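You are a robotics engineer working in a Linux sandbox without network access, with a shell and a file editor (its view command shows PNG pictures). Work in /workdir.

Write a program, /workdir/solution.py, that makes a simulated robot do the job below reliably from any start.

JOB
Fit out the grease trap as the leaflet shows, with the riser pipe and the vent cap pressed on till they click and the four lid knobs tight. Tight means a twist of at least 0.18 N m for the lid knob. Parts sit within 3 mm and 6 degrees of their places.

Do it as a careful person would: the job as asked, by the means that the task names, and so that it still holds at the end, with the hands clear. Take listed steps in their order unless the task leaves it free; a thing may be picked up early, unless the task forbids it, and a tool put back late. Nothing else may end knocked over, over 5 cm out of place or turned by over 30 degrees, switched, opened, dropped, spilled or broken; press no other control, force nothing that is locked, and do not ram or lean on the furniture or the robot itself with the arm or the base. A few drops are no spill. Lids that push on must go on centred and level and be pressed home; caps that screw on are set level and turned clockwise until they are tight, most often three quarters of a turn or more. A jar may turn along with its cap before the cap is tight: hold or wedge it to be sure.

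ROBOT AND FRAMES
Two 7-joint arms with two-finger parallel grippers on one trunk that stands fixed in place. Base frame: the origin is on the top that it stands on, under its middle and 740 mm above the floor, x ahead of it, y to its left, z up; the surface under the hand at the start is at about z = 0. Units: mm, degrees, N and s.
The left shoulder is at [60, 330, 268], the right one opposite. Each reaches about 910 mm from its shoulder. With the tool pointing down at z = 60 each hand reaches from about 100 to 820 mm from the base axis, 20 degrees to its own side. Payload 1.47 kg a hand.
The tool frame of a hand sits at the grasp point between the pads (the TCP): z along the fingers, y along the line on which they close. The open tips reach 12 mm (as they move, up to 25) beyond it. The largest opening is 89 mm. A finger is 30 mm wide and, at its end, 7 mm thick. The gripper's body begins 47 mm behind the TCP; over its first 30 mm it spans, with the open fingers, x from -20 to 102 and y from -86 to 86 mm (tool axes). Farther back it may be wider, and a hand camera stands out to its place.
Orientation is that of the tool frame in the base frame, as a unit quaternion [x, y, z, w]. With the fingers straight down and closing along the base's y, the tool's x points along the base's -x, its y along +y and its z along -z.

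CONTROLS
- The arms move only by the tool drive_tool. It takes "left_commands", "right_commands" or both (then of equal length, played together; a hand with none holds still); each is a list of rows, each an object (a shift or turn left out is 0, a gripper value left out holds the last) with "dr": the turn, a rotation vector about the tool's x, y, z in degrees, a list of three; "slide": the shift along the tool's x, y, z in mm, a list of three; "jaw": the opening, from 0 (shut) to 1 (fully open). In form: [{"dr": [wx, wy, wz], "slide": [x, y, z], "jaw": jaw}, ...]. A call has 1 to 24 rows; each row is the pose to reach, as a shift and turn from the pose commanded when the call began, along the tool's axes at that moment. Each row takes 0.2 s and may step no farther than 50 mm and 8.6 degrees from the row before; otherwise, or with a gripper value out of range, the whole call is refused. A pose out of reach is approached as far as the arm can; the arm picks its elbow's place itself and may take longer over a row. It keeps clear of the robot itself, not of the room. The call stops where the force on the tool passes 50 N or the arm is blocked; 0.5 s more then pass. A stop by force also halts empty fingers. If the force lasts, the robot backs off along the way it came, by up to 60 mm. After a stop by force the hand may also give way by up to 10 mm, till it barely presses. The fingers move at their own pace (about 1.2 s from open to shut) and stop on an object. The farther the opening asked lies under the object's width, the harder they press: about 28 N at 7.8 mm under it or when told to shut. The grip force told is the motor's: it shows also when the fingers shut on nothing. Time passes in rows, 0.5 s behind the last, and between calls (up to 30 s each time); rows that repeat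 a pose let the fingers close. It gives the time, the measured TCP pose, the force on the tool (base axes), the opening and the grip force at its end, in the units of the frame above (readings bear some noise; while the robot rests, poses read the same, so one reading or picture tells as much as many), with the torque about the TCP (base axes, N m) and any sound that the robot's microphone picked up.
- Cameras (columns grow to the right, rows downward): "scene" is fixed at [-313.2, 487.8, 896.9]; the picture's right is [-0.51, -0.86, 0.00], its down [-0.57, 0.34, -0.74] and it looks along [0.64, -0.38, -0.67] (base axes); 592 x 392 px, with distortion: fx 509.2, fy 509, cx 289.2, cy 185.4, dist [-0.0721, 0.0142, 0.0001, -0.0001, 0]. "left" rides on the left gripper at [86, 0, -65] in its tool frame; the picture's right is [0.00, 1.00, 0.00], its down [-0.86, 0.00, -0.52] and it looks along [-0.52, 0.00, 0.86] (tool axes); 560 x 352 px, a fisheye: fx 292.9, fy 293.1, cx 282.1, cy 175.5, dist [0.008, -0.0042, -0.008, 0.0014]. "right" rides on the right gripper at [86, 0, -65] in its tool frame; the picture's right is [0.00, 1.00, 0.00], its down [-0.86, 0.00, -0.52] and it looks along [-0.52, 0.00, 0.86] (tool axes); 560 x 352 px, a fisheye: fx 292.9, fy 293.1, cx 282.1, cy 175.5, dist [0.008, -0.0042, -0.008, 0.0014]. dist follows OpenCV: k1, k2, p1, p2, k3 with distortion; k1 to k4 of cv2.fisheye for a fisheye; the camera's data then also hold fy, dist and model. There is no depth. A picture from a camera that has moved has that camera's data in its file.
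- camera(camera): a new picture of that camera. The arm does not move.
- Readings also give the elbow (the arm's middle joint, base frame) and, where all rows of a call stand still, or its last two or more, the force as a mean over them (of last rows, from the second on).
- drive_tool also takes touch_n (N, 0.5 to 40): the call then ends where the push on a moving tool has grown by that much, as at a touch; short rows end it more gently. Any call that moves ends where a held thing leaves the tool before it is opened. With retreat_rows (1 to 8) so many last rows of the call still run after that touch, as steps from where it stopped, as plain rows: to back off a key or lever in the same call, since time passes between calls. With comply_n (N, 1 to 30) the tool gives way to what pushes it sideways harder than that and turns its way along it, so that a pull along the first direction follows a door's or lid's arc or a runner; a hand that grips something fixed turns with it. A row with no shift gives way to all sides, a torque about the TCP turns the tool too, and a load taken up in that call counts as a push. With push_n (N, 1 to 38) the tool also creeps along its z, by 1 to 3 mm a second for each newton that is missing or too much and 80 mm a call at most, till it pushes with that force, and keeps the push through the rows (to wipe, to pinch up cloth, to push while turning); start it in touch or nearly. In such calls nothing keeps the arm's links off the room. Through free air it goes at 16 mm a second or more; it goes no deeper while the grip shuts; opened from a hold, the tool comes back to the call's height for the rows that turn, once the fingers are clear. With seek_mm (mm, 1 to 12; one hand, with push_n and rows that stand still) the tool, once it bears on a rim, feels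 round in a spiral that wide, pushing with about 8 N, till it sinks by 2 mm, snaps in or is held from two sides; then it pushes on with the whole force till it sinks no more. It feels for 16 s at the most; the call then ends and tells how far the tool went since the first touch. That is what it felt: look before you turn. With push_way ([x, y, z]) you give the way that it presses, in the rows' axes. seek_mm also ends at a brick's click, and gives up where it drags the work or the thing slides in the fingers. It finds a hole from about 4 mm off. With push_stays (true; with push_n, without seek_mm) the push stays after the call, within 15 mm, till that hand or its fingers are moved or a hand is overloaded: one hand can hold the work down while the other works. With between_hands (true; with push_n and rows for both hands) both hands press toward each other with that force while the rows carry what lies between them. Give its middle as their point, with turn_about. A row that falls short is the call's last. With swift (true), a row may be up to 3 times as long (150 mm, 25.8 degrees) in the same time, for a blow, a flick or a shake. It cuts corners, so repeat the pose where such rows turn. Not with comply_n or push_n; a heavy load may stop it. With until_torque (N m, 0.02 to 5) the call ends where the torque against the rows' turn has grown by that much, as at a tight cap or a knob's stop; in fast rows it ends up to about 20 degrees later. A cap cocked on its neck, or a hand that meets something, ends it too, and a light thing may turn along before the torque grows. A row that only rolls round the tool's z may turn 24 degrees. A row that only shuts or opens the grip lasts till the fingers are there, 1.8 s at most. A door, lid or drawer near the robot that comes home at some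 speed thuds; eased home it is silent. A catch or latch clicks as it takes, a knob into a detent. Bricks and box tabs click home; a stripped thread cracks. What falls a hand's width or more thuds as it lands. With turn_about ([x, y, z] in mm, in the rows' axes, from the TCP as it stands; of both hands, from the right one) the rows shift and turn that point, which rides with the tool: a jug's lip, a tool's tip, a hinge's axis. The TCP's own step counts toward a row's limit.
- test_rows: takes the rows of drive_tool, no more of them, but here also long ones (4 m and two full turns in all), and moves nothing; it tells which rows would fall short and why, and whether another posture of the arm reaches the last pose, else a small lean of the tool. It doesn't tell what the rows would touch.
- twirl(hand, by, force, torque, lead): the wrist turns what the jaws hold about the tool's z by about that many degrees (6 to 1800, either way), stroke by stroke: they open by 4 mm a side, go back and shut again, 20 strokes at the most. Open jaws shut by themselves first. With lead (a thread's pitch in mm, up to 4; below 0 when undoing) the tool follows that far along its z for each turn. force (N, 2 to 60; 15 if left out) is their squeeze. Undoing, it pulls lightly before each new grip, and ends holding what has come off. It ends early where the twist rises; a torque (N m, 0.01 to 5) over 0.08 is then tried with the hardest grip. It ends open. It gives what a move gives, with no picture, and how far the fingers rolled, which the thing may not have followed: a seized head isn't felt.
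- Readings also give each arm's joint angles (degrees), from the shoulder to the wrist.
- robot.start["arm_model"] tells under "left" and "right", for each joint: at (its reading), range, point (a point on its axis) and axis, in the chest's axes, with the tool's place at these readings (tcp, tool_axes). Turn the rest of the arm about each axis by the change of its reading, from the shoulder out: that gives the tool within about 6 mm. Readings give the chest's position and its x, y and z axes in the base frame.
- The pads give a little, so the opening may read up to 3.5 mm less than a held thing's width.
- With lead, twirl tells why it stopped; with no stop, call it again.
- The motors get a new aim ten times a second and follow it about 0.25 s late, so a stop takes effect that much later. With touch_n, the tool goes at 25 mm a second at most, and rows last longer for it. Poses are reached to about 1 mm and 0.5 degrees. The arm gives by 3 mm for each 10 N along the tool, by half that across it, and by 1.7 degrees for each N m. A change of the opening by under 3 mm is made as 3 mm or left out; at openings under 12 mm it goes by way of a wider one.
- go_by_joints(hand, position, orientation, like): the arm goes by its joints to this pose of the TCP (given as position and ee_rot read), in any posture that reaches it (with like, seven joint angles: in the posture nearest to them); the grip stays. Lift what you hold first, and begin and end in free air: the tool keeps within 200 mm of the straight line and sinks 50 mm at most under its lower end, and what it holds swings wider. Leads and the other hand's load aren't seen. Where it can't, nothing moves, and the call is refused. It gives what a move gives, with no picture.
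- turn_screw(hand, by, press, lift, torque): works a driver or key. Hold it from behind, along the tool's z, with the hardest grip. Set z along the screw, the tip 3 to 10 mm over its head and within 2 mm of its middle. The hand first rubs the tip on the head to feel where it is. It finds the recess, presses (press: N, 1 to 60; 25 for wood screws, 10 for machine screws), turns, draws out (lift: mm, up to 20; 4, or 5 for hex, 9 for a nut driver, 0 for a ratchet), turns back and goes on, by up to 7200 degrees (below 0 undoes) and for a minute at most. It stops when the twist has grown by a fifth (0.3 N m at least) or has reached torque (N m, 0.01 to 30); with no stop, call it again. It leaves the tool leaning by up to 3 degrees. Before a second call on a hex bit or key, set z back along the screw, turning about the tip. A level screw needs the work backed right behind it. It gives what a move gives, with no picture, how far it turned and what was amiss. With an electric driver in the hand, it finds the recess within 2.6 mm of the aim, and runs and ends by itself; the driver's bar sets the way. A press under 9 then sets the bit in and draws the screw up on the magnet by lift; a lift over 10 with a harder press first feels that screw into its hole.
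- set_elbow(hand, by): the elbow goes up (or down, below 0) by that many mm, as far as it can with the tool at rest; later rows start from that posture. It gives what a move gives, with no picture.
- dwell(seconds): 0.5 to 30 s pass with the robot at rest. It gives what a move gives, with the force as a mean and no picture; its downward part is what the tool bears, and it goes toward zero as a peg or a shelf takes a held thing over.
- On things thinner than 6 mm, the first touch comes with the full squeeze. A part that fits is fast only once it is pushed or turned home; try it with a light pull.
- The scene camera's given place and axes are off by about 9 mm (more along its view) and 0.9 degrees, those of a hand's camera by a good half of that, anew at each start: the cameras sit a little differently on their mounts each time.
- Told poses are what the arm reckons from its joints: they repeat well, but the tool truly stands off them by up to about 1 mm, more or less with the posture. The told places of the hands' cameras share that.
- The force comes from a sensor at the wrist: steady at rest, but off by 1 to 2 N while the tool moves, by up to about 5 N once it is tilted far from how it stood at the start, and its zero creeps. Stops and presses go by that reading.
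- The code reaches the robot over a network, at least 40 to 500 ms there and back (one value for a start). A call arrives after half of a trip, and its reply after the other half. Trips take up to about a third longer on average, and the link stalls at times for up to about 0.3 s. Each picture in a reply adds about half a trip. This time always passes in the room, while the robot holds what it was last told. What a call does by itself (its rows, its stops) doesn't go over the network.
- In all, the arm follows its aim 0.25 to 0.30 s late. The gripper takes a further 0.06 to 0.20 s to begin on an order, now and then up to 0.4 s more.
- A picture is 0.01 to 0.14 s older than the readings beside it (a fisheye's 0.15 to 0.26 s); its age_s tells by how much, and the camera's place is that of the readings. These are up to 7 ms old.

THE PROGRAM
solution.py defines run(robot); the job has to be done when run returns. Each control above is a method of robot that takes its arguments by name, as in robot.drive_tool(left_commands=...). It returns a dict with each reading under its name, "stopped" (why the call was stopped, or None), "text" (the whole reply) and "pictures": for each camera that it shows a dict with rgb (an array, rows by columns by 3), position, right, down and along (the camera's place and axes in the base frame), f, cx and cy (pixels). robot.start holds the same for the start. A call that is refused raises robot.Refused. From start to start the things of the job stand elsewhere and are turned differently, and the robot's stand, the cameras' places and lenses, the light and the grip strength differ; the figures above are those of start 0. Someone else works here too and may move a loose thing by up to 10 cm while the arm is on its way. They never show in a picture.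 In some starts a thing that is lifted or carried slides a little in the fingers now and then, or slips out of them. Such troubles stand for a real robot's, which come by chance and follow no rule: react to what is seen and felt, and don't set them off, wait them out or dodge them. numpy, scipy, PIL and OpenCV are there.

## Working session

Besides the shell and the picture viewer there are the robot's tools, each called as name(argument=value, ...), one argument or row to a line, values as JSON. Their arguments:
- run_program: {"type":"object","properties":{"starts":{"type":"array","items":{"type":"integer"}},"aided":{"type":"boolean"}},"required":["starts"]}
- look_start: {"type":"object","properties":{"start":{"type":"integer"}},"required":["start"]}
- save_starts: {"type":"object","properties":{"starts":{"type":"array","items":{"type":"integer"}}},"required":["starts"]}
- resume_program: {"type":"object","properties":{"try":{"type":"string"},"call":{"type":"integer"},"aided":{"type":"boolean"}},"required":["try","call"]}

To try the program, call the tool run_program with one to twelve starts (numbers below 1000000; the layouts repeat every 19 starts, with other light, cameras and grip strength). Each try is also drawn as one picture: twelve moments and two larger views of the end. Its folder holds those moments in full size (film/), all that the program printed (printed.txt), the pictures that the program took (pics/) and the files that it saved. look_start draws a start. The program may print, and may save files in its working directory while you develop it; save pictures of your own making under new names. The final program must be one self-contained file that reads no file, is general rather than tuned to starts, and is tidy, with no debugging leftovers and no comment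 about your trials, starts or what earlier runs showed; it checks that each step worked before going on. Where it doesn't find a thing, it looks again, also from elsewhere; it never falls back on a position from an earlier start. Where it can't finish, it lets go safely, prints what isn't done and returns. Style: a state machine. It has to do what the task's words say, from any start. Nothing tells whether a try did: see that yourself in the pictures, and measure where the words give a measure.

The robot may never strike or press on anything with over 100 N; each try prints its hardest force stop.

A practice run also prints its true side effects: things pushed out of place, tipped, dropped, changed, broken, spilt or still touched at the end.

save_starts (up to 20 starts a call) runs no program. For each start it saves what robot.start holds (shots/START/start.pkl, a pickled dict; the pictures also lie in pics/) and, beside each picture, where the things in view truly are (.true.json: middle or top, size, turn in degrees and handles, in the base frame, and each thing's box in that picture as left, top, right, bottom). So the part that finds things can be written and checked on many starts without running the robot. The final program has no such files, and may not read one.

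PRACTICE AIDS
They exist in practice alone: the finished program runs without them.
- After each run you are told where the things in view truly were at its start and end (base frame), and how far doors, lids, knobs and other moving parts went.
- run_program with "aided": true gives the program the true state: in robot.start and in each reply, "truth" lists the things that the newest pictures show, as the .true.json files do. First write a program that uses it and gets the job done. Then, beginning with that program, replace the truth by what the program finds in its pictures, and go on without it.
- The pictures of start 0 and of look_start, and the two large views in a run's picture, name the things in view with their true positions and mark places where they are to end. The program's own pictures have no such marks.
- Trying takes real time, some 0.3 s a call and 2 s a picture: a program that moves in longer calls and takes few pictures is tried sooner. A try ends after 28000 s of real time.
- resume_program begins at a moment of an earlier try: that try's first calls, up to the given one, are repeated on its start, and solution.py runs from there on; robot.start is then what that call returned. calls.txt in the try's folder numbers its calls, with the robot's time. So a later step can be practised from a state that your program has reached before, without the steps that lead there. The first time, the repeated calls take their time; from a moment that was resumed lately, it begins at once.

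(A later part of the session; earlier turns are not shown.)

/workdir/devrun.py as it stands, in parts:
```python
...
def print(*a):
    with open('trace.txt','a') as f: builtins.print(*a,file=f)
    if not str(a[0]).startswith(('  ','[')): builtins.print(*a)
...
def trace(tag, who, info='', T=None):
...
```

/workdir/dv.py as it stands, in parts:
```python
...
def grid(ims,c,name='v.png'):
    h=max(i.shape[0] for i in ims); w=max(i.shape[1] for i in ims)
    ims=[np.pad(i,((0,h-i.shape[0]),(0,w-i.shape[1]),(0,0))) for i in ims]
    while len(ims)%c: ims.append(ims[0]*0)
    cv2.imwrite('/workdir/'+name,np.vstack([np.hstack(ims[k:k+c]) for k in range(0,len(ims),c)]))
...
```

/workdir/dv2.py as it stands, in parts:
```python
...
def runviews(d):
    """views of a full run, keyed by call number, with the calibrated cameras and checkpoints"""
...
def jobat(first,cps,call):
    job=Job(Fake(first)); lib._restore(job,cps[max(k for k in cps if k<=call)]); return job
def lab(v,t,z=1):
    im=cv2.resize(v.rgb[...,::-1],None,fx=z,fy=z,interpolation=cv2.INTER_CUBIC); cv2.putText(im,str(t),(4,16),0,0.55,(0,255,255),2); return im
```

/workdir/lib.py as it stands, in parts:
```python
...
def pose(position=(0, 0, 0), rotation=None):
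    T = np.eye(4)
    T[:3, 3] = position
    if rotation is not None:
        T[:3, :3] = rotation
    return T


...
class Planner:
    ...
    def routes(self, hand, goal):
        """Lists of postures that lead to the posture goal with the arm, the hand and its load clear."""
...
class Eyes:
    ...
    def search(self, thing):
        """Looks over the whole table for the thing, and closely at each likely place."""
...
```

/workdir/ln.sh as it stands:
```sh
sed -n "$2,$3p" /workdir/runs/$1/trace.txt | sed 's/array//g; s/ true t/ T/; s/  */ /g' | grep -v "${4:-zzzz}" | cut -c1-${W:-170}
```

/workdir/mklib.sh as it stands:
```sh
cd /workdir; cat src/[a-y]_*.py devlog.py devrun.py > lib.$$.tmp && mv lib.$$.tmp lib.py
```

```bash
cd /workdir && bash ln.sh 036_start108 1 17; bash ln.sh 036_start108 156 237 ; ls runs/036_start108
```

```text
[0 t0 cpu0] SURVEY 
 53 stock tank (0.57, 0.67) at [294.7 130.8 67. ] t0.0 err [-0.3 -0.2 0. ] T0 dyaw -0.5
 53 way tank (8.6, (8.6)) at [294.7 130.8 67. ] t0.0 err [-0.3 -0.2 0. ] T0 dyaw -0.5
 53 stock lid (0.62, 0.78) at [ 319.9 -156.4 37.5] t0.0 err [-0.1 0.6 -0.5] T0 dyaw 0.2
 53 way lid (12.0, (12.0)) at [ 319.9 -156.4 37.5] t0.0 err [-0.1 0.6 -0.5] T0 dyaw 0.2
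 53 stock leaflet (0.24, 0.51) at [604.1 138.9 131.7] t0.0
 53 stock inlet baffle (0.44, 0.55) at [396.6 544.3 59. ] t0.0 err [-0.4 -0.7 -0. ] T0 dyaw -0.1
 53 stock outlet baffle (0.58, 0.65) at [406.5 495.7 57. ] t0.0 err [-0.5 -0.3 0. ] T0 dyaw -0.1
 53 stock basket (0.32, 0.65) at [409.1 366.6 58.5] t0.0 err [-0.9 -0.4 -0.5] T0 dyaw -0.2
 53 stock riser (0.44, 0.56) at [340.5 654.2 19.3] t90.0 err [ 0.5 -0.8 0.3] T92
 53 way riser (3.2, (3.2)) at [340.5 654.2 19.3] t90.0 err [ 0.5 -0.8 0.3] T92
 53 stock knob (0.51, 0.71) at [ 78.6 541.6 10. ] t0.0 err [-0.4 -0.4 0. ] T0
 53 stock knob (0.41, 0.74) at [ 71.6 246. 10. ] t0.0 err [-1.4 0. 0. ] T0
 53 stock knob (0.37, 0.73) at [308.7 336.2 18. ] t0.0 err [-0.3 0.2 0. ] T0
 53 stock knob (0.37, 0.69) at [278.7 507.3 18. ] t0.0 err [-0.3 -0.7 0. ] T0
 53 stock cap (0.66, 0.79) at [302.9 389. 17.2] t0.0 err [-0.1 0. -0.8] T0
[53 t92 cpu45] CHOOSE 
[329 t789 cpu90] CHOOSE knob
[329 t789 cpu90] LOCATE knob
 335 inspect knob [(0.22, 0.43), (0.09, 0.24), (0.35, 0.7)] at [ 71.5 246.2 10. ] t0.0 err [-1.5 0.2 0. ] T0
[335 t796 cpu91] PLAN knob
 plan knob left lean 38 w 27 cost 17.6 (8.1 3.7) op 46 38 seat+0 [386. 37. 125.] tilt 0
[335 t796 cpu99] PICK knob
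Setback in PICK: the left hand was stopped on its way down: the pose is out of reach
[339 t814 cpu99] RECOVER knob
[340 t815 cpu99] LOCATE knob
 346 inspect knob [(0.21, 0.42), (0.09, 0.24), (0.35, 0.7)] at [ 71.7 245.9 10. ] t0.0 err [-1.3 -0.1 0. ] T0
[346 t821 cpu100] PLAN knob
 plan knob right lean 38 w 27 cost 19.4 (7.5 5.6) op 46 38 seat+0 [202. 224. 125.] tilt 0
[346 t821 cpu108] PICK knob
 357 refit knob (0.66, 0.94, 1.3) at [ 72.2 247.1 10. ] t0.0 err [-0.8 1.1 0. ] T0
 360 gripped right 27.6 
Setback in PICK: the knob does not come up freely
[368 t868 cpu108] RECOVER knob
[368 t868 cpu108] LOCATE knob
A view was left out: the right hand was stopped on its way: stopped (right hand): the force on the tool passed its limit at 57 N (the readings are from after the stop); t
A view was left out: the right hand was stopped on its way: stopped (right hand): the force on the tool passed its limit at 74 N (the readings are from after the stop); t
A view was left out: the right hand was stopped on its way: stopped (right hand): the force on the tool passed its limit at 66 N (the readings are from after the stop); t
A view was left out: the right hand was stopped on its way: stopped (right hand): the force on the tool passed its limit at 64 N (the readings are from after the stop); t
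A view was left out: the right hand was stopped on its way: stopped (right hand): the force on the tool passed its limit at 53 N (the readings are from after the stop); t
A view was left out: the right hand was stopped on its way: stopped (right hand): the force on the tool passed its limit at 88 N (the readings are from after the stop); t
A view was left out: the right hand was stopped on its way: stopped (right hand): the force on the tool passed its limit at 58 N (the readings are from after the stop); t
A view was left out: the right hand was stopped on its way: stopped (right hand): the force on the tool passed its limit at 55 N (the readings are from after the stop); t
 439 inspect knob [(0.32, 0.7), (0.07, 0.23), (0.37, 0.7), (0.01, 0.13), (0.02, 0.16), (0.0, 0.04), (0.0, 0.05), (0.13, 0.28), (0.13, 0.28), ((0.12), 0.09), ((0.11), 0.07
 450 inspect knob [(0.23, 0.44), (0.1, 0.25), (0.36, 0.71)] at [ 81.3 250.6 10. ] t0.0 err [0.3 0.6 0. ] T0
[450 t1002 cpu122] PLAN knob
Setback in PLAN: no hand can take the knob as it lies
[450 t1002 cpu137] RECOVER knob
[450 t1002 cpu137] LOCATE knob
 458 inspect knob [(0.15, 0.3), (0.09, 0.23), (0.34, 0.66)] at [ 81.3 250.6 10. ] t0.0 err [0.3 0.6 0. ] T0
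[458 t1036 cpu139] PLAN knob
 plan knob right lean 30 w 27 cost 21.1 (11.6 4.5) op 36 38 seat+0 [202. 224. 125.] tilt 0
[458 t1036 cpu147] PICK knob
Setback in PICK: the right hand was stopped on its way down: the pose is out of reach
[463 t1060 cpu147] RECOVER knob
[464 t1062 cpu147] LOCATE knob
 467 inspect knob [(0.38, 0.49), (0.43, 0.76)] at [ 80.5 251. 10. ] t0.0 err [-0.5 1. 0. ] T0
[467 t1064 cpu148] PLAN knob
Setback in PLAN: no hand can take the knob as it lies
[467 t1064 cpu164] RECOVER knob
[467 t1064 cpu164] LOCATE knob
 470 inspect knob [(0.28, 0.36), (0.43, 0.76)] at [ 80.8 250.7 10. ] t0.0 err [-0.2 0.7 0. ] T0
[470 t1083 cpu164] PLAN knob
 plan knob left lean 38 w 27 cost 20.3 (10.3 3.7) op 36 38 seat+0 [386. 37. 125.] tilt 0
[470 t1083 cpu172] PICK knob
Setback in PICK: the left hand was stopped on its way down: the pose is out of reach
[479 t1115 cpu172] RECOVER knob
[480 t1116 cpu172] LOCATE knob
 486 inspect knob [(0.29, 0.68), (0.08, 0.19), (0.37, 0.67)] at [ 80.2 250.6 10. ] t0.0 err [-0.8 0.6 0. ] T0
[486 t1122 cpu173] PLAN knob
 plan knob right lean 30 w 27 cost 21.0 (11.0 4.5) op 36 38 seat+0 [202. 224. 125.] tilt 0
[486 t1122 cpu181] PICK knob
Setback in PICK: the right hand was stopped on its way down: the pose is out of reach
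[494 t1154 cpu181] RECOVER knob
[495 t1155 cpu181] LOCATE knob
 507 inspect knob [(0.19, 0.41), (0.36, 0.73)] at [ 80.3 250.7 10. ] t0.0 err [-0.7 0.7 0. ] T0
[507 t1177 cpu182] PLAN knob
Setback in PLAN: no hand can take the knob as it lies
[507 t1177 cpu197] RECOVER knob
[507 t1177 cpu197] LOCATE knob
 513 inspect knob [(0.2, 0.41), (0.37, 0.73)] at [ 80.4 250.6 10. ] t0.0 err [-0.6 0.6 0. ] T0
[513 t1198 cpu198] PLAN knob
 plan knob right lean 30 w 27 cost 21.5 (11.5 4.5) op 36 38 seat+0 [202. 224. 125.] tilt 0
[513 t1198 cpu206] PICK knob
Setback in PICK: the right hand was stopped on its way down: the pose is out of reach
[522 t1231 cpu206] RECOVER knob
[523 t1233 cpu206] LOCATE knob
 535 inspect knob [(0.14, 0.3), (0.36, 0.72)] at [ 80.2 250.7 10. ] t0.0 err [-0.8 0.7 0. ] T0
[535 t1255 cpu207] PLAN knob
Setback in PLAN: no hand can take the knob as it lies
[535 t1255 cpu222] RECOVER knob
[535 t1255 cpu222] LOCATE knob
 541 inspect knob [(0.13, 0.27), (0.36, 0.72)] at [ 80.3 250.3 10. ] t0.0 err [-0.7 0.3 0. ] T0
[541 t1277 cpu223] PLAN knob
 plan knob left lean 38 w 27 cost 19.8 (10.3 3.7) op 36 38 seat+0 [386. 37. 125.] tilt 0
[541 t1277 cpu232] PICK knob
Setback in PICK: the left hand was stopped on its way down: the pose is out of reach
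[544 t1294 cpu232] FINISH knob
Not done: knob, knob, knob, cap
calls.txt
cps.pkl
film
film.png
first.pkl
log.pkl
pics
printed.txt
solution.py
trace.txt
```

```bash
cd /workdir && python3 q1.py 036_start108 336 385 | cut -c1-420
```

```text
336 go_by_joints left {'to': [75.0, 233.0, 216.0]} t 806.4 [74.9, 233.3, 216.6] [76.0, -42.0, 2.0, 155.0, 2.0, 105.0, 1.0] F [0.3, -0.7, -0.2] op 44.0 
337 drive_tool left {'rows': (1, {'jaw': 0.5})} t 807.3 [74.9, 233.3, 216.5] [76.0, -42.0, 2.0, 155.0, 2.0, 105.0, 1.0] F [0.3, -0.6, -0.3] op 44.0 left joints allow a turn about the tool's z of: [30.0, -10.0]
338 drive_tool left {'touch_n': 6.0, 'rows': (8, {'slide': [98.5, 0.0, 126.1], 'dr': [0.0, 0.0, 0.0]})} t 812.6 [74.5, 233.5, 100.4] [75.0, -28.0, 4.0, 168.0, 3.0, 79.0, 0.0] F [0.4, -0.7, 0.1] op 44.0 left hand out of reach, approached as far as the arm can: row 6 (row 6: the arm would meet the robot's body; short by 4.0 mm and 0.0 degrees) | left joints allow a turn about the tool's z of: [30.0, -30.0]
339 drive_tool left {'touch_n': 6.0, 'rows': (3, {'slide': [27.5, -0.1, 34.4], 'dr': [0.0, -0.0, 0.1]})} t 813.5 [74.4, 233.2, 99.1] [75.0, -28.0, 4.0, 168.0, 3.0, 78.0, 0.0] F [0.3, -0.7, -0.3] op 44.0 left hand out of reach, approached as far as the arm can: row 1 (row 1: the arm would meet the robot's body; short by 14.0 mm and 0.0 degrees) | left joints allow a turn about the tool's z of: [30.0, 0.0]
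340 drive_tool left {'rows': (4, {'slide': [-72.1, -0.1, -92.4], 'dr': [0.0, 0.0, 0.0]})} t 815.0 [75.1, 233.4, 216.5] [75.0, -42.0, 2.0, 155.0, 2.0, 105.0, 0.0] F [0.4, -0.8, 0.0] op 44.0 left joints allow a turn about the tool's z of: [30.0, -10.0]
341 go_by_joints left {'to': [114.0, 178.0, 177.0]} t 816.6 [113.6, 178.7, 177.5] [68.0, -47.0, -0.0, 161.0, 2.0, 84.0, 7.0] F [0.3, -0.5, -0.3] op 44.0 
342 dwell right {'seconds': 0.5} t 817.7 [58.7, -836.5, 437.8] [-146.0, 13.0, 54.0, 75.0, 12.0, 95.0, -2.0] F [0.0, 0.3, -0.6] op 24.8 
343 camera left {'camera': 'left'} t None None 0 F None op None taken
344 go_by_joints left {'to': [34.0, 176.0, 177.0]} t 819.7 [33.7, 175.4, 177.8] [73.0, -56.0, 30.0, 162.0, 14.0, 87.0, -36.0] F [0.6, -0.7, -0.6] op 44.0 
345 dwell right {'seconds': 0.5} t 820.9 [58.7, -836.6, 437.8] [-146.0, 13.0, 54.0, 75.0, 12.0, 95.0, -2.0] F [0.1, 0.1, -0.5] op 24.8 
346 camera left {'camera': 'left'} t None None 0 F None op None taken
347 go_by_joints left {'to': [394.0, 245.0, 293.0]} t 832.9 [394.5, 244.5, 293.0] [-35.0, -20.0, 42.0, 119.0, 11.0, 90.0, -17.0] F [0.0, 0.0, -0.2] op 44.0 
348 go_by_joints left {'to': [417.0, 581.0, 357.0]} t 834.9 [416.7, 581.2, 357.5] [-88.0, -2.0, 47.0, 97.0, 10.0, 93.0, -8.0] F [0.3, 0.2, -0.2] op 44.0 
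349 go_by_joints left {'to': [58.0, 836.0, 438.0]} t 836.8 [57.6, 836.3, 438.5] [-146.0, 14.0, 54.0, 75.0, 12.0, 95.0, -1.0] F [0.6, -0.2, -0.9] op 44.0 
350 go_by_joints right {'to': [471.0, -701.0, 387.0]} t 839.5 [470.9, -701.8, 387.1] [-99.0, 10.0, 52.0, 89.0, 19.0, 74.0, 32.0] F [-0.2, 0.4, -0.9] op 24.8 
351 go_by_joints right {'to': [641.0, -291.0, 331.0]} t 841.2 [641.0, -292.3, 331.1] [-56.0, 8.0, 55.0, 104.0, 23.0, 53.0, 66.0] F [-0.1, 0.3, -0.3] op 24.8 
352 go_by_joints right {'to': [457.0, 101.0, 272.0]} t 843.6 [457.6, 100.4, 271.9] [-15.0, 6.0, 59.0, 118.0, 28.0, 32.0, 101.0] F [0.0, 0.0, 0.0] op 24.8 
353 go_by_joints right {'to': [75.0, 233.0, 216.0]} t 845.4 [75.3, 232.1, 216.1] [29.0, 3.0, 60.0, 133.0, 33.0, 10.0, 136.0] F [-0.1, 0.0, 0.0] op 24.8 
354 drive_tool right {'rows': (1, {'jaw': 0.5})} t 847.5 [74.8, 233.1, 216.0] [30.0, 3.0, 60.0, 132.0, 32.0, 10.0, 136.0] F [0.2, 0.3, -0.1] op 46.1 right joints allow a turn about the tool's z of: [40.0, -20.0]
355 drive_tool right {'touch_n': 6.0, 'rows': (8, {'slide': [98.5, 0.0, 126.1], 'dr': [0.0, 0.0, 0.0]})} t 854.5 [74.7, 232.1, 56.2] [49.0, 32.0, 41.0, 135.0, 21.0, -18.0, 134.0] F [0.1, 0.1, 0.1] op 46.1 right joints allow a turn about the tool's z of: [20.0, 0.0]
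356 dwell right {'seconds': 0.5} t 855.7 [74.6, 232.1, 56.4] [49.0, 32.0, 41.0, 135.0, 21.0, -18.0, 134.0] F [-0.1, 0.3, 0.1] op 46.1 
357 camera right {'camera': 'right'} t None None 0 F None op None taken
358 drive_tool right {'rows': (1, {'slide': [-0.8, -0.7, 0.7], 'dr': [-0.0, 0.0, 0.0]})} t 856.8 [74.6, 233.1, 56.2] [50.0, 32.0, 41.0, 135.0, 21.0, -18.0, 134.0] F [0.0, 0.4, 0.0] op 46.1 right joints allow a turn about the tool's z of: [20.0, 0.0]
359 drive_tool right {'touch_n': 4.0, 'rows': (3, {'slide': [15.4, 0.0, 19.7], 'dr': [0.0, 0.0, 0.0]})} t 858.5 [74.8, 232.9, 31.2] [50.0, 37.0, 40.0, 134.0, 20.0, -21.0, 132.0] F [0.4, 0.1, 0.0] op 46.1 right joints allow a turn about the tool's z of: [30.0, -10.0]
360 drive_tool right {'rows': (1, {'jaw': 0.0})} t 860.0 [74.8, 232.8, 31.3] [50.0, 37.0, 40.0, 134.0, 20.0, -21.0, 132.0] F [0.2, 0.0, 0.4] op 27.6 right joints allow a turn about the tool's z of: [70.0, -40.0]
361 drive_tool right {'touch_n': 18, 'rows': (4, {'slide': [-18.5, 0.0, -23.6], 'dr': [0.0, 0.0, 0.0]})} t 861.4 [74.8, 232.7, 43.5] [50.0, 35.0, 41.0, 134.0, 21.0, -20.0, 133.0] F [0.3, 0.6, -0.1] op 27.6 right hand out of reach, approached as far as the arm can: row 3 (row 3: the arm would meet the robot's body; short by 10.0 mm and 0.0 degrees) | right joints allow a turn about the tool's z of: [30.0, 0.0]
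362 drive_tool right {'touch_n': 18, 'rows': (3, {'slide': [-11.8, -0.8, -13.4], 'dr': [-0.1, 0.0, 0.3]})} t 862.2 [74.8, 232.9, 43.5] [50.0, 35.0, 41.0, 134.0, 21.0, -20.0, 133.0] F [0.5, 0.2, -0.2] op 27.6 right hand out of reach, approached as far as the arm can: row 1 (row 1: the arm would meet the robot's body; short by 6.0 mm and 0.0 degrees) | right joints allow a turn about the tool's z of: [30.0, 0.0]
363 drive_tool right {'touch_n': 4.0, 'rows': (2, {'slide': [6.8, -0.6, 10.1], 'dr': [-0.1, 0.0, 0.3]})} t 863.4 [75.2, 234.2, 31.7] [50.0, 38.0, 41.0, 134.0, 20.0, -21.0, 132.0] F [0.3, 0.3, 0.1] op 27.6 right joints allow a turn about the tool's z of: [50.0, -30.0]
364 drive_tool right {'rows': (1, {'jaw': 0.5})} t 864.7 [75.3, 234.3, 31.5] [50.0, 37.0, 40.0, 134.0, 21.0, -20.0, 132.0] F [0.4, 0.2, -0.1] op 45.6 right joints allow a turn about the tool's z of: [30.0, -10.0]
365 drive_tool right {'rows': (4, {'slide': [-18.5, 0.0, -23.6], 'dr': [0.0, 0.0, 0.0]})} t 865.8 [75.2, 233.5, 42.7] [50.0, 35.0, 41.0, 134.0, 22.0, -19.0, 133.0] F [0.3, 0.3, -0.4] op 45.6 right hand out of reach, approached as far as the arm can: row 2 (row 2: the arm would meet the robot's body; short by 4.0 mm and 0.0 degrees) | right joints allow a turn about the tool's z of: [20.0, 0.0]
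366 drive_tool right {'rows': (2, {'slide': [-11.7, -0.0, -14.5], 'dr': [0.2, -0.2, -0.5]})} t 866.7 [75.3, 233.6, 42.6] [50.0, 35.0, 41.0, 134.0, 22.0, -19.0, 133.0] F [0.2, 0.4, -0.3] op 45.6 right hand out of reach, approached as far as the arm can: row 1 (row 1: the arm would meet the robot's body; short by 9.0 mm and 0.0 degrees) | right joints allow a turn about the tool's z of: [20.0, 0.0]
367 drive_tool right {'rows': (5, {'slide': [-106.5, 1.5, -137.2], 'dr': [0.0, 0.0, 0.0]})} t 867.5 [75.3, 233.6, 42.6] [50.0, 35.0, 41.0, 134.0, 22.0, -19.0, 133.0] F [0.2, 0.2, -0.3] op 45.6 right hand out of reach, approached as far as the arm can: row 1 (row 1: the arm would meet the robot's body; short by 35.0 mm and 0.0 degrees) | right joints allow a turn about the tool's z of: [20.0, 0.0]
368 drive_tool right {'rows': (5, {'slide': [-106.5, 1.5, -137.2], 'dr': [0.0, 0.0, 0.0]})} t 868.4 [75.3, 233.6, 42.6] [50.0, 35.0, 41.0, 134.0, 22.0, -19.0, 133.0] F [0.3, 0.2, -0.2] op 45.6 right hand out of reach, approached as far as the arm can: row 1 (row 1: the arm would meet the robot's body; short by 35.0 mm and 0.0 degrees) | right joints allow a turn about the tool's z of: [20.0, 0.0]
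369 go_by_joints right {'to': [496.0, 112.0, 129.0]} t 870.3 [266.0, 225.4, 68.6] [34.0, 31.0, 36.0, 128.0, 18.0, -7.0, 122.0] F [-11.8, 9.3, -16.3] op 40.7 stops so far: 1, the hardest at 57 N | stopped (right hand): the force on the tool passed its limit at 57 N (the readings are from after the stop); the commanded pose is now the measured one
370 go_by_joints right {'to': [599.0, -8.0, 153.0]} t 871.8 [292.5, 216.8, 96.0] [41.0, 25.0, 28.0, 129.0, 19.0, -7.0, 124.0] F [-7.1, 11.3, -4.2] op 42.8 stops so far: 2, the hardest at 74 N | stopped (right hand): the force on the tool passed its limit at 74 N (the readings are from after the stop); the commanded pose is now the measured one
371 go_by_joints right {'to': [604.0, -21.0, 168.0]} t 873.2 [260.2, 217.9, 79.1] [37.0, 27.0, 34.0, 130.0, 18.0, -6.0, 120.0] F [-5.3, 0.1, -2.7] op 34.9 stops so far: 3, the hardest at 74 N | stopped (right hand): the force on the tool passed its limit at 66 N (the readings are from after the stop); the commanded pose is now the measured one
372 go_by_joints right {'to': [588.0, -7.0, 159.0]} t 874.6 [271.7, 211.1, 89.1] [35.0, 27.0, 37.0, 133.0, 21.0, -13.0, 119.0] F [-5.0, -0.1, -3.0] op 36.4 stops so far: 4, the hardest at 74 N | stopped (right hand): the force on the tool passed its limit at 64 N (the readings are from after the stop); the commanded pose is now the measured one
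373 go_by_joints right {'to': [594.0, -10.0, 164.0]} t 876.1 [272.6, 206.5, 88.3] [37.0, 25.0, 34.0, 133.0, 23.0, -12.0, 119.0] F [-5.4, -0.5, -2.8] op 33.6 stops so far: 5, the hardest at 74 N | stopped (right hand): the force on the tool passed its limit at 53 N (the readings are from after the stop); the commanded pose is now the measured one
374 go_by_joints right {'to': [590.0, -10.0, 162.0]} t 877.5 [274.8, 194.4, 91.1] [44.0, 22.0, 29.0, 134.0, 30.0, -12.0, 118.0] F [-23.1, 10.3, -18.8] op 33.6 stops so far: 6, the hardest at 88 N | stopped (right hand): the force on the tool passed its limit at 88 N (the readings are from after the stop); the commanded pose is now the measured one
375 go_by_joints right {'to': [581.0, -5.0, 164.0]} t 878.9 [280.7, 193.9, 95.2] [40.0, 22.0, 32.0, 134.0, 29.0, -13.0, 117.0] F [-2.7, -0.7, 1.3] op 32.1 stops so far: 7, the hardest at 88 N | stopped (right hand): the force on the tool passed its limit at 58 N (the readings are from after the stop); the commanded pose is now the measured one
376 go_by_joints right {'to': [586.0, -10.0, 168.0]} t 880.4 [282.6, 191.4, 97.9] [38.0, 22.0, 33.0, 135.0, 29.0, -13.0, 116.0] F [-2.9, -1.7, 3.0] op 32.3 stops so far: 8, the hardest at 88 N | stopped (right hand): the force on the tool passed its limit at 55 N (the readings are from after the stop); the commanded pose is now the measured one
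377 go_by_joints right {'to': [260.0, 30.0, 320.0]} t 883.0 [260.7, 29.8, 320.3] [58.0, -13.0, 3.0, 116.0, 1.0, 78.0, 60.0] F [0.4, -0.2, -0.3] op 29.3 stops so far: 8, the hardest at 88 N
378 drive_tool right {'rows': (1, {'jaw': 1.0})} t 884.7 [260.7, 30.0, 320.2] [58.0, -13.0, 3.0, 115.0, 1.0, 78.0, 60.0] F [0.6, -0.1, -0.5] op 88.8 right joints allow a turn about the tool's z of: [120.0, -240.0] | stops so far: 8, the hardest at 88 N
379 dwell right {'seconds': 0.5} t 885.9 [260.7, 30.0, 320.2] [58.0, -13.0, 3.0, 115.0, 1.0, 78.0, 60.0] F [0.3, -0.2, -0.4] op 88.8 stops so far: 8, the hardest at 88 N
380 camera right {'camera': 'right'} t None None 0 F None op None taken
381 go_by_joints right {'to': [400.0, -60.0, 340.0]} t 889.0 [399.8, -60.4, 340.1] [42.0, 4.0, -1.0, 92.0, -5.0, 98.0, 161.0] F [0.4, -0.1, -0.2] op 88.8 stops so far: 8, the hardest at 88 N
382 dwell right {'seconds': 0.5} t 890.1 [399.9, -60.2, 340.1] [42.0, 4.0, -1.0, 92.0, -5.0, 98.0, 161.0] F [0.6, 0.2, -0.5] op 88.8 stops so far: 8, the hardest at 88 N
383 camera right {'camera': 'right'} t None None 0 F None op None taken
384 go_by_joints right {'to': [520.0, -260.0, 340.0]} t 892.9 [520.0, -260.4, 340.9] [16.0, -6.0, -0.0, 108.0, -15.0, 76.0, 79.0] F [0.3, 0.0, -0.5] op 88.8 stops so far: 8, the hardest at 88 N
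385 dwell right {'seconds': 0.5} t 894.0 [520.0, -259.9, 340.6] [16.0, -6.0, -0.0, 108.0, -15.0, 76.0, 79.0] F [0.2, -0.1, -0.2] op 88.8 stops so far: 8, the hardest at 88 N
[(123, 'snap')]
```

View /workdir/runs/036_start108/film.png

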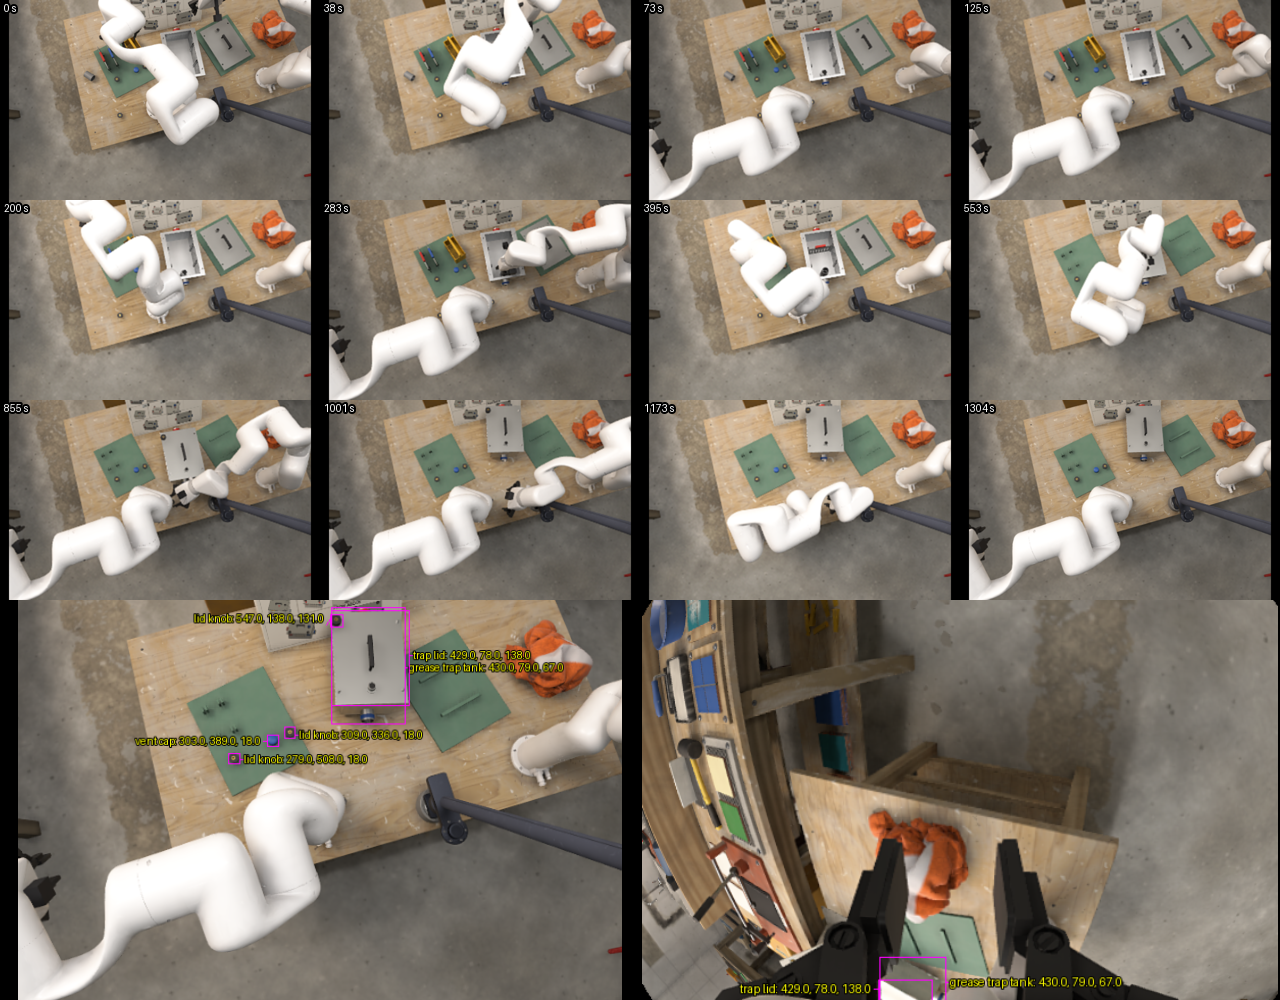

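```bash
cd /workdir
ls shots | tr '\n' ' '; echo; python3 - <<'E'
import glob,re,numpy as np,os
rows={}
for f in sorted(glob.glob('runs/*/trace.txt')):
    s=int(re.search(r'start(\d+)',f).group(1))
    for l in open(f):
        if ' stock ' in l:
            m=re.search(r'stock (\D+?) \(.*at \[([^\]]*)\] t([\d.]+)',l)
            if m:
                p=np.array(m.group(2).split(),float); d=min(np.hypot(p[0]-60,abs(p[1])-330),999); d0=np.hypot(p[0],p[1])
                if d<175 or d0<200: rows[(s%19,s,m.group(1),int(p[0]//8),int(p[1]//8))]=(p.round().tolist(),m.group(3),round(d),round(d0))
for k in sorted(rows): print(k[:3],rows[k])
E
```

```text
0 1 10 11 12 13 14 15 16 17 18 2 3 4 5 6 7 8 9 
(0, 19, 'knob') ([199.0, 313.0, 18.0], '0.0', 140, 371)
(0, 95, 'knob') ([198.0, 314.0, 18.0], '0.0', 139, 371)
(2, 59, 'knob') ([44.0, 228.0, 10.0], '0.0', 103, 233)
(2, 59, 'knob') ([165.0, 271.0, 10.0], '0.0', 121, 317)
(2, 59, 'riser') ([136.0, -68.0, 19.0], '90.0', 273, 152)
(3, 79, 'basket') ([212.0, 301.0, 53.0], '3.5', 154, 368)
(4, 23, 'knob') ([37.0, -117.0, 10.0], '0.0', 214, 123)
(4, 23, 'knob') ([77.0, 228.0, 10.0], '0.0', 104, 240)
(4, 61, 'knob') ([37.0, -117.0, 10.0], '0.0', 215, 122)
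(4, 61, 'knob') ([76.0, 228.0, 10.0], '0.0', 103, 240)
(4, 80, 'knob') ([36.0, -116.0, 10.0], '0.0', 215, 122)
(4, 80, 'knob') ([76.0, 229.0, 10.0], '0.0', 102, 241)
(4, 99, 'knob') ([36.0, -116.0, 10.0], '0.0', 215, 122)
(4, 99, 'knob') ([76.0, 228.0, 10.0], '0.0', 103, 241)
(5, 62, 'knob') ([19.0, -96.0, 10.0], '0.0', 237, 98)
(5, 62, 'knob') ([19.0, -96.0, 10.0], '0.0', 238, 97)
(5, 62, 'knob') ([180.0, 58.0, 18.0], '0.0', 297, 190)
(5, 62, 'knob') ([184.0, 298.0, 10.0], '0.0', 128, 351)
(5, 62, 'riser') ([114.0, 180.0, 19.0], '90.0', 160, 212)
(7, 102, 'knob') ([30.0, 117.0, 10.0], '0.0', 215, 121)
(7, 102, 'knob') ([116.0, 250.0, 10.0], '0.0', 98, 276)
(7, 102, 'knob') ([172.0, -36.0, 10.0], '0.0', 315, 175)
(8, 65, 'knob') ([13.0, 128.0, 14.0], '90.0', 207, 129)
(8, 65, 'knob') ([17.0, 129.0, 10.0], '0.0', 206, 130)
(8, 103, 'knob') ([17.0, 128.0, 10.0], '0.0', 206, 129)
(9, 28, 'knob') ([154.0, 238.0, 10.0], '0.0', 132, 283)
(9, 28, 'knob') ([177.0, 30.0, 10.0], '0.0', 322, 179)
(9, 66, 'knob') ([154.0, 238.0, 10.0], '0.0', 132, 283)
(9, 66, 'knob') ([178.0, 31.0, 10.0], '0.0', 322, 180)
(9, 104, 'knob') ([154.0, 238.0, 10.0], '0.0', 132, 283)
(9, 104, 'knob') ([178.0, 30.0, 10.0], '0.0', 322, 180)
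(10, 105, 'knob') ([160.0, 356.0, 14.0], '90.0', 103, 390)
(10, 105, 'knob') ([162.0, 103.0, 10.0], '0.0', 249, 191)
(11, 68, 'knob') ([106.0, 173.0, 10.0], '0.0', 163, 203)
(11, 68, 'knob') ([188.0, 253.0, 10.0], '0.0', 149, 315)
(11, 68, 'riser') ([97.0, -66.0, 19.0], '90.0', 267, 117)
(12, 69, 'knob') ([206.0, 309.0, 18.0], '0.0', 147, 371)
(13, 32, 'knob') ([73.0, 246.0, 10.0], '0.0', 85, 256)
(13, 108, 'knob') ([72.0, 246.0, 10.0], '0.0', 85, 256)
(14, 71, 'knob') ([157.0, 468.0, 10.0], '0.0', 169, 494)
(15, 72, 'knob') ([42.0, 199.0, 10.0], '0.0', 132, 203)
(15, 110, 'knob') ([42.0, 199.0, 10.0], '0.0', 132, 203)
(16, 73, 'knob') ([95.0, 237.0, 10.0], '0.0', 100, 255)
(16, 73, 'knob') ([135.0, -68.0, 10.0], '0.0', 273, 151)
(16, 73, 'riser') ([217.0, 277.0, 19.0], '90.0', 166, 352)
(17, 112, 'knob') ([121.0, 116.0, 10.0], '0.0', 222, 167)
(18, 75, 'knob') ([127.0, -2.0, 10.0], '0.0', 335, 127)
(18, 113, 'knob') ([126.0, -2.0, 10.0], '0.0', 335, 126)
```

```bash
cd /workdir && cat t_probe.py | head -60; cat sim1.py | head -70; cat dv.py | head -40
```

```text
import re
def trace(*a, **k): pass
def run(robot):
    np.set_printoptions(suppress=True,precision=1,linewidth=170)
    job=Job(robot); L,R=job.hands
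    job.mover.park(L); job.mover.park(R); print(L.joints,R.joints)
    def go(h,T,q=None):
        job.mover.go(h,T,h.arm.postures(T)[0] if q is None else q)
    def test(h,Ts):
        Ds=[inv(h.aim)@T for T in Ts]
        return robot.test_rows(**{h.name+'_commands':[{'slide':list(D[:3,3]),'dr':list(rotvec(D))} for D in Ds]})['text']
    def probe(h,a,b,pitch):
        # a: heading of knob from column, b: heading from which the hand leans in
        u=lambda a:np.array([np.cos(np.radians(a)),np.sin(np.radians(a)),0])
        def T(r,z): return tool_pose(np.array([60,330,z])+r*u(a),b+180*(pitch>0),pitch)
        try: go(h,T(150,230))
        except (Setback,IndexError) as e: print(h.name,a,b,pitch,'no way',e); return
        h.open_to(40); out=[]
        for z in (30,200):
            t=test(h,[T(150,z),T(40,z)])
            m=re.search(r'row (\d): ([^;]*); short by ([\d.]+)',t)
            out.append('ok' if not m else '%s:%d(%s)'%(m[1],float(m[3])+(40 if m[1]=='2' else 150),m[2][-25:]))
        print(h.name,a,b,pitch,h.joints.round(),out)
    for b,p in ((-70,30),(-70,40),(-50,30),(-70,-52),(-50,-52),(-30,-52)): probe(R,-80,b,p)
    for a,b,p in ((-80,-70,30),(-80,-50,40),(-80,-30,-52),(-80,-10,-52),(15,15,30),(15,15,40),(15,-40,-52),(15,70,-52)): probe(L,a,b,p)
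from sim0 import *
FIRST=[0]
def play(sc,hands,P,th0,maxn=12):
    out=[]
    for k in range(maxn):
        t0=time.time(); p=P.next_transfer(th0); th=th0
        if not p:
            th=P.in_the_way(th0,P.next_transfer); p=th and P.aside(th,th0); out+=['CLEAR '+th.name] if th else []
        if not p and tilt(th0.pose)>10:
            n=P.nudge(th0)
            if n: out.append('DRAG %s'%n[2][:2].round()); ax=unit(th0.pose[:3,2]*(1,1,0)); w=n[2] if th0.name not in ROUND_PARTS or abs(th0.pose[2,2])>.3 else (n[2]+ax*(ax@n[2]))/2; th0.pose=pose(w)@th0.pose; continue
            th=P.in_the_way(th0,P.nudge); p=th and P.aside(th,th0); out.append('CLEAR2 %s'%(th and th.name))
        if not p: return out+['NO PLAN %.0fs'%(time.time()-t0)]
        t1=time.time()
        for a in hands: a.parked=a is not p.hand; a.joints=REST
        p.hand.load,p.hand.load_pose,p.hand.joints,p.hand.opening=th,inv(p.grip.tool),p.pick.posture,p.grip.width
        r=next(P.routes(p.hand,p.place.posture),None)
        if r:
            qs=np.vstack([np.linspace(a,b,12) for a,b in zip([p.pick.posture,*r],r)]); top=(p.hand.arm.forward(qs)[0]@p.hand.load_pose)[:,2,3].max()
        p.hand.load=None; p.hand.opening=FULL_OPENING
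        out.append('%s l%d w%d c%.0f %s top%s %.0f+%.0fs'%(p.hand.name[0],p.grip.lean,p.grip.width,p.cost,'seat+%d'%p.release if p.seat is not None else '%s t%d'%(p.goal[:2,3].round(),tilt(p.goal)),'%d/%d'%(top,len(r)) if r else 'NOROUTE',t1-t0,time.time()-t1))
        th.pose=p.goal
        if FIRST[0] and th is th0: break
        if p.seat is not None: break
    return out
if __name__=='__main__':
  for s in map(int,sys.argv[1:]):
    for flip in (0,1):
        sc,hands,P=make(s,flip); th=sc.named('riser')[0]
        if th.pose is not None: print(s,flip,th.centre[:2].round(),' | '.join(play(sc,hands,P,th)))
import os; os.system('sh /workdir/mklib.sh')
from lib import *
from rl import readlog
import builtins,lib; print=lib.print=builtins.print
import pickle,time,sys
np.set_printoptions(suppress=True,precision=2,linewidth=170)
def tool_of(r,h): return pose(r[h+'_position'],Rotation.from_quat(r[h+'_ee_rot']).as_matrix())
def dataset(d,cal=True):
    L=readlog(d); cams={h:Camera(L[0][2]['pictures'][h]) for h in HANDS}; V=[]; note={}; truth=None
    for n,k,r in L:
        if 'left_position' in r: last=r
        if n=='note':
            note=k
            if k['tag']=='truth': truth=k['things']
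        if n=='camera' and k['camera'] in HANDS:
            h=k['camera']; v=View(cams[h],r['pictures'][h]['rgb'],tool_of(last,h),last[h+'_opening']); v.hand=h; v.note=note; v.tag=note.get('tag'); v.truth=r.get('truth'); V.append(v)
    if cal:
        f=d+'/cal.pkl'
        if not os.path.exists(f):
            for h in HANDS: calibrate(cams[h],[v for v in V if v.hand==h and v.tag=='survey'])
            pickle.dump({h:(c.mount,c.gains) for h,c in cams.items()},open(f,'wb'))
        for h,(m,g) in pickle.load(open(f,'rb')).items(): cams[h].mount,cams[h].gains=m,g
    return V,cams,truth,L
def six(T): return np.r_[T[:3,3],rotvec(T)]
DS=[f'runs/007_start{s}' for s in [0,1,3,4,5,6,7,10,13,17]]
def rect(v,T,ra,rb,res,grid=20,gain=1):
    # plane z=0 of T
    A,B=np.meshgrid(np.arange(ra[0],ra[1],res*np.sign(ra[1]-ra[0])),np.arange(rb[0],rb[1],res*np.sign(rb[1]-rb[0])))
    uv=v.project(apply(T,np.stack([A,B,0*A],-1))).astype(np.float32)
    im=cv2.remap(v.rgb,uv,None,cv2.INTER_CUBIC)[...,::-1].copy()
    im=(255*(im/255.)**(1/gain)).astype(np.uint8); ov=im.copy()
    for x in range(-1000,1000,grid):
        i=np.argmin(abs(A[0]-x))
        if abs(A[0,i]-x)<res: cv2.line(ov,(i,0),(i,9999),(255,255,0),1); cv2.putText(im,str(x),(i+1,10),0,0.33,(0,0,255),1)
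        i=np.argmin(abs(B[:,0]-x))
        if abs(B[i,0]-x)<res: cv2.line(ov,(0,i),(9999,i),(255,255,0),1); cv2.putText(im,str(x),(0,i-1),0,0.33,(0,0,255),1)
    return cv2.addWeighted(im,0.8,ov,0.2,0)
def grid(ims,c,name='v.png'):
    h=max(i.shape[0] for i in ims); w=max(i.shape[1] for i in ims)
    ims=[np.pad(i,((0,h-i.shape[0]),(0,w-i.shape[1]),(0,0))) for i in ims]
```

```bash
cd /workdir && ls -d runs/*start32 runs/*start13 runs/*start10 runs/*start28; for d in runs/*start32; do echo $d; grep -n "plan knob\|Setback\|Not done\|fitted" $d/trace.txt | cut -c1-170; done; echo; bash ln.sh 036_start105 1 17;  grep -n "plan knob\|Setback\|Not done\|fitted\|inspect knob" runs/036_start105/trace.txt | cut -c1-190 | head -8; cat sim0.py
```

```text
runs/007_start10
runs/007_start13
runs/014_start28
runs/019_start28
runs/019_start32
runs/019_start32
264:The grease trap is fitted out.

[0 t0 cpu0] SURVEY 
 53 stock tank (0.5, 0.62) at [335.2 -60.2 67. ] t0.0 err [ 0.2 -0.2 -0. ] T0 dyaw 180.0
 53 way tank (-11.1, (11.1)) at [335.2 -60.2 67. ] t0.0 err [ 0.2 -0.2 -0. ] T0 dyaw -0.0
 53 stock lid (0.67, 0.74) at [ 399.2 -403.6 37.5] t0.0 err [ 0.2 0.4 -0.5] T0 dyaw 0.1
 53 way lid (12.0, (12.0)) at [ 399.2 -403.6 37.5] t0.0 err [ 0.2 0.4 -0.5] T0 dyaw 0.1
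 53 stock leaflet (0.2, 0.45) at [604.6 -59.8 131.7] t0.0 err [ 1.6 0.2 -1.3] T0 dyaw 89.9
 53 stock inlet baffle (0.45, 0.63) at [396.4 345.9 59. ] t0.0 err [-0.6 0.9 0. ] T0 dyaw 0.2
 53 stock outlet baffle (0.51, 0.64) at [406.7 297.3 57. ] t0.0 err [-0.3 1.3 -0. ] T0 dyaw 0.1
 53 stock basket (0.43, 0.71) at [430.4 209.8 58.5] t0.0 err [-0.6 0.8 -0.5] T0 dyaw -0.1
 53 stock riser (0.33, 0.45) at [278.1 149.1 27.3] t90.0 err [0.1 0.1 0.3] T92
 53 way riser (5.2, (5.2)) at [278.1 149.1 27.3] t90.0 err [0.1 0.1 0.3] T92
 53 stock knob (0.48, 0.71) at [159.7 355.6 13.5] t90.0 err [-0.3 0.6 0.5] T90
 53 stock knob (0.44, 0.76) at [161.6 102.6 10. ] t0.0 err [0.6 0.6 0. ] T0
 53 stock knob (0.37, 0.8) at [367.7 459.9 10. ] t0.0 err [-0.3 0.9 0. ] T0
 53 stock knob (0.31, 0.66) at [470.3 153.9 18. ] t0.0 err [0.3 0.9 0. ] T0
 53 stock cap (0.68, 0.78) at [335.6 230.5 17.3] t0.0 err [ 0.6 0.5 -0.7] T0
[53 t86 cpu44] CHOOSE 
146:   318 inspect knob [(0.5, 0.69), (0.41, 0.69)] at [159.3 355.6  13.5] t90.0 err [-0.7  0.6  0.5] true t90
148:Setback in PLAN: no hand can take the knob as it lies
151:   324 inspect knob [(0.49, 0.67), (0.4, 0.67)] at [159.6 355.9  13.5] t90.0 err [-0.4  0.9  0.5] true t90
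153:Setback in PLAN: no hand can take the knob as it lies
156:   330 inspect knob [(0.49, 0.68), (0.41, 0.69)] at [159.4 355.6  13.5] t90.0 err [-0.6  0.6  0.5] true t90
158:Setback in PLAN: no hand can take the knob as it lies
161:   336 inspect knob [(0.54, 0.73), (0.43, 0.73)] at [159.4 355.7  13.5] t90.0 err [-0.6  0.7  0.5] true t90
163:Setback in PLAN: no hand can take the knob as it lies
from dv import *
import functools; print=functools.partial(print,flush=True)
import json,glob
class FakeRobot:
    def __init__(s,n): s.start=pickle.load(open(f'shots/{n}/start.pkl','rb'))
def truth_of(s):
    th={}
    for f in glob.glob(f'shots/{s}/pics/*.true.json'):
        for t in json.load(open(f))['things']: th[(t['name'],tuple(t['centre']))]=t
    return list(th.values())
def true_pose(t,flip=False):
    n=NM[t['name']]; m=MODELS[n]; C=np.array(t['centre'],float)
    if n=='leaflet': return flat(*C[:2],0,t['yaw']+90)@shift(x=-96.5)
    if t['tilt']>30: return pose(C)@turn(z=t['yaw']+180*flip)@turn(y=90)@pose(-m.middle)
    return flat(*C[:2],t['foot_top_z'][0],t['yaw'])
def make(s,flip=False):
    r=FakeRobot(s); hands=[Hand(r,h) for h in HANDS]; sc=Scene(); sc.clutter=[]; tr=truth_of(s)
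    for t in tr:
        n=NM.get(t['name'])
        if n:
            th=[x for x in sc.named(n) if x.pose is None]
            if th: th[0].pose=true_pose(t,flip)
        elif 'board' in t['name'] and 'size' in t: sc.boards.append(box(t['size'][0]/2,t['size'][1]/2,(0,8)).moved(flat(*t['centre'][:2],0,t['yaw'])))
    for th in sc.things:
        if 'baffle' in th.name: sc.racks.append(box(9.5,54,(0,25)).moved(th.pose))
    g=plane_grid(0,CELL); y0=sc.tank.pose[1,3]
    sc.table=(g[...,0]>-60)&(g[...,0]<718)&(g[...,1]>min(-420,y0-600))&(g[...,1]<max(420,y0+520)); sc.bare=sc.table.copy()
    for b in sc.boards: sc.bare&=b.distance(g+UP)>0
    for h in hands: h.joints=REST; h.parked=True
    return sc,hands,Planner(sc,hands)
def desc(p): return '%s lean%d cost %.1f(%.1f,%.1f) op%d'%(p.hand.name[0],p.grip.lean,p.cost,p.pick.cost,p.place.cost,p.pick.opening)+('' if p.seat is not None else ' ->spot %s t%d'%(p.goal[:2,3].round(),tilt(p.goal)))
if __name__=='__main__':
  for s in map(int,sys.argv[1:]):
    for flip in (0,1):
        sc,hands,P=make(s,flip); print('START',s,flip,[t.name for t in sc.things if t.pose is None])
        for n in ['riser','inlet baffle','outlet baffle','basket','lid','knob','cap'][:1 if flip else 9]:
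            for th in sc.named(n):
                if th.pose is None: continue
                for k in range(4):
                    t0=time.time(); h,vs=P.vantages(th,hands,2); t1=time.time(); p=P.next_transfer(th)
                    (not p or p.cost>11 or len(vs)<2 or k>1 or (k and n!='riser')) and print('  ',n,'vant',h.name[0],len(vs),'%.1fs'%(t1-t0),desc(p) if p else 'NO PLAN !!!!!','%.1fs'%(time.time()-t1))
                    if not p: break
                    for a in hands: a.parked=a is not p.hand; a.joints=REST
                    for q,load in ((p.pick.posture,None),(p.place.posture,th)):
                        p.hand.load,p.hand.load_pose=load,inv(p.grip.tool); q0=p.hand.joints; r=next(P.routes(p.hand,q),None); p.hand.joints=q
                        if r is None: print('      route None',q0.round(),q.round())
                    p.hand.load=None
                    th.pose=p.goal
                    if p.seat is not None:
                        th.seat=p.seat; sc.put(sc.tank,sc.tank.pose)
                        if n=='lid': sc.close_tank()
                        if n in('knob','cap','riser'):
                            h,r=P.from_above(th,(0,0,{'knob':7,'cap':18.5,'riser':52}[n]),{'knob':(44,27),'cap':(0,0),'riser':(25,25)}[n]); h or print('NO SCREW',n)
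                        break
```

```bash
cd /workdir && grep -n "knob" runs/019_start32/trace.txt | grep -i "plan\|inspect" | cut -c1-200 | head -30; python3 - <<'E'
from dv2 import *
V,cps,R,first=runviews('runs/036_start105')
for k in sorted(V):
    if 312<k<=318: print(k,V[k].hand,V[k].tool[:3,3].round(),[t for t in V[k].truth if 'knob' in t['name']][:1])
grid([lab(V[k],k) for k in sorted(V) if 312<k<=324],2)
job=jobat(first,cps,318); print(job.thing.pose.round(2))
E
```

```text
132:   282 inspect knob [(0.45, 0.76), (0.02, 0.07), (0.33, 0.76)] at [ 78.8 541.5  10. ] t0.0 err [-0.2 -0.5  0. ] true t0
133:[282 t579 cpu62] PLAN knob
157:   331 inspect knob [(0.23, 0.46), (0.07, 0.27), (0.37, 0.73)] at [ 72.3 246.   10. ] t0.0 err [-0.7 -0.   0. ] true t0
158:[331 t763 cpu71] PLAN knob
185:   390 inspect knob [(0.44, 0.74), (0.32, 0.74)] at [308.4 336.5  18. ] t0.0 err [-0.6  0.5  0. ] true t0
186:[390 t962 cpu81] PLAN knob
214:   450 inspect knob [(0.55, 0.8), (0.34, 0.8)] at [278.6 508.2  18. ] t0.0 err [-0.4  0.2  0. ] true t0
215:[450 t1181 cpu92] PLAN knob
315 left [161. 438. 179.] [{'name': 'lid knob', 'centre': [160.0, 355.0, 13.0], 'size': [28.0, 28.0, 20.0], 'yaw': -134.0, 'tilt': 90, 'foot_top_z': [-5.0, 31.0]}]
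318 left [230. 314. 178.] [{'name': 'lid knob', 'centre': [160.0, 355.0, 13.0], 'size': [28.0, 28.0, 20.0], 'yaw': -134.0, 'tilt': 90, 'foot_top_z': [-5.0, 31.0]}]
[[ -0.    -0.67  -0.74 166.74]
 [  0.    -0.74   0.67 348.85]
 [ -1.     0.     0.    13.5 ]
 [  0.     0.     0.     1.  ]]
```

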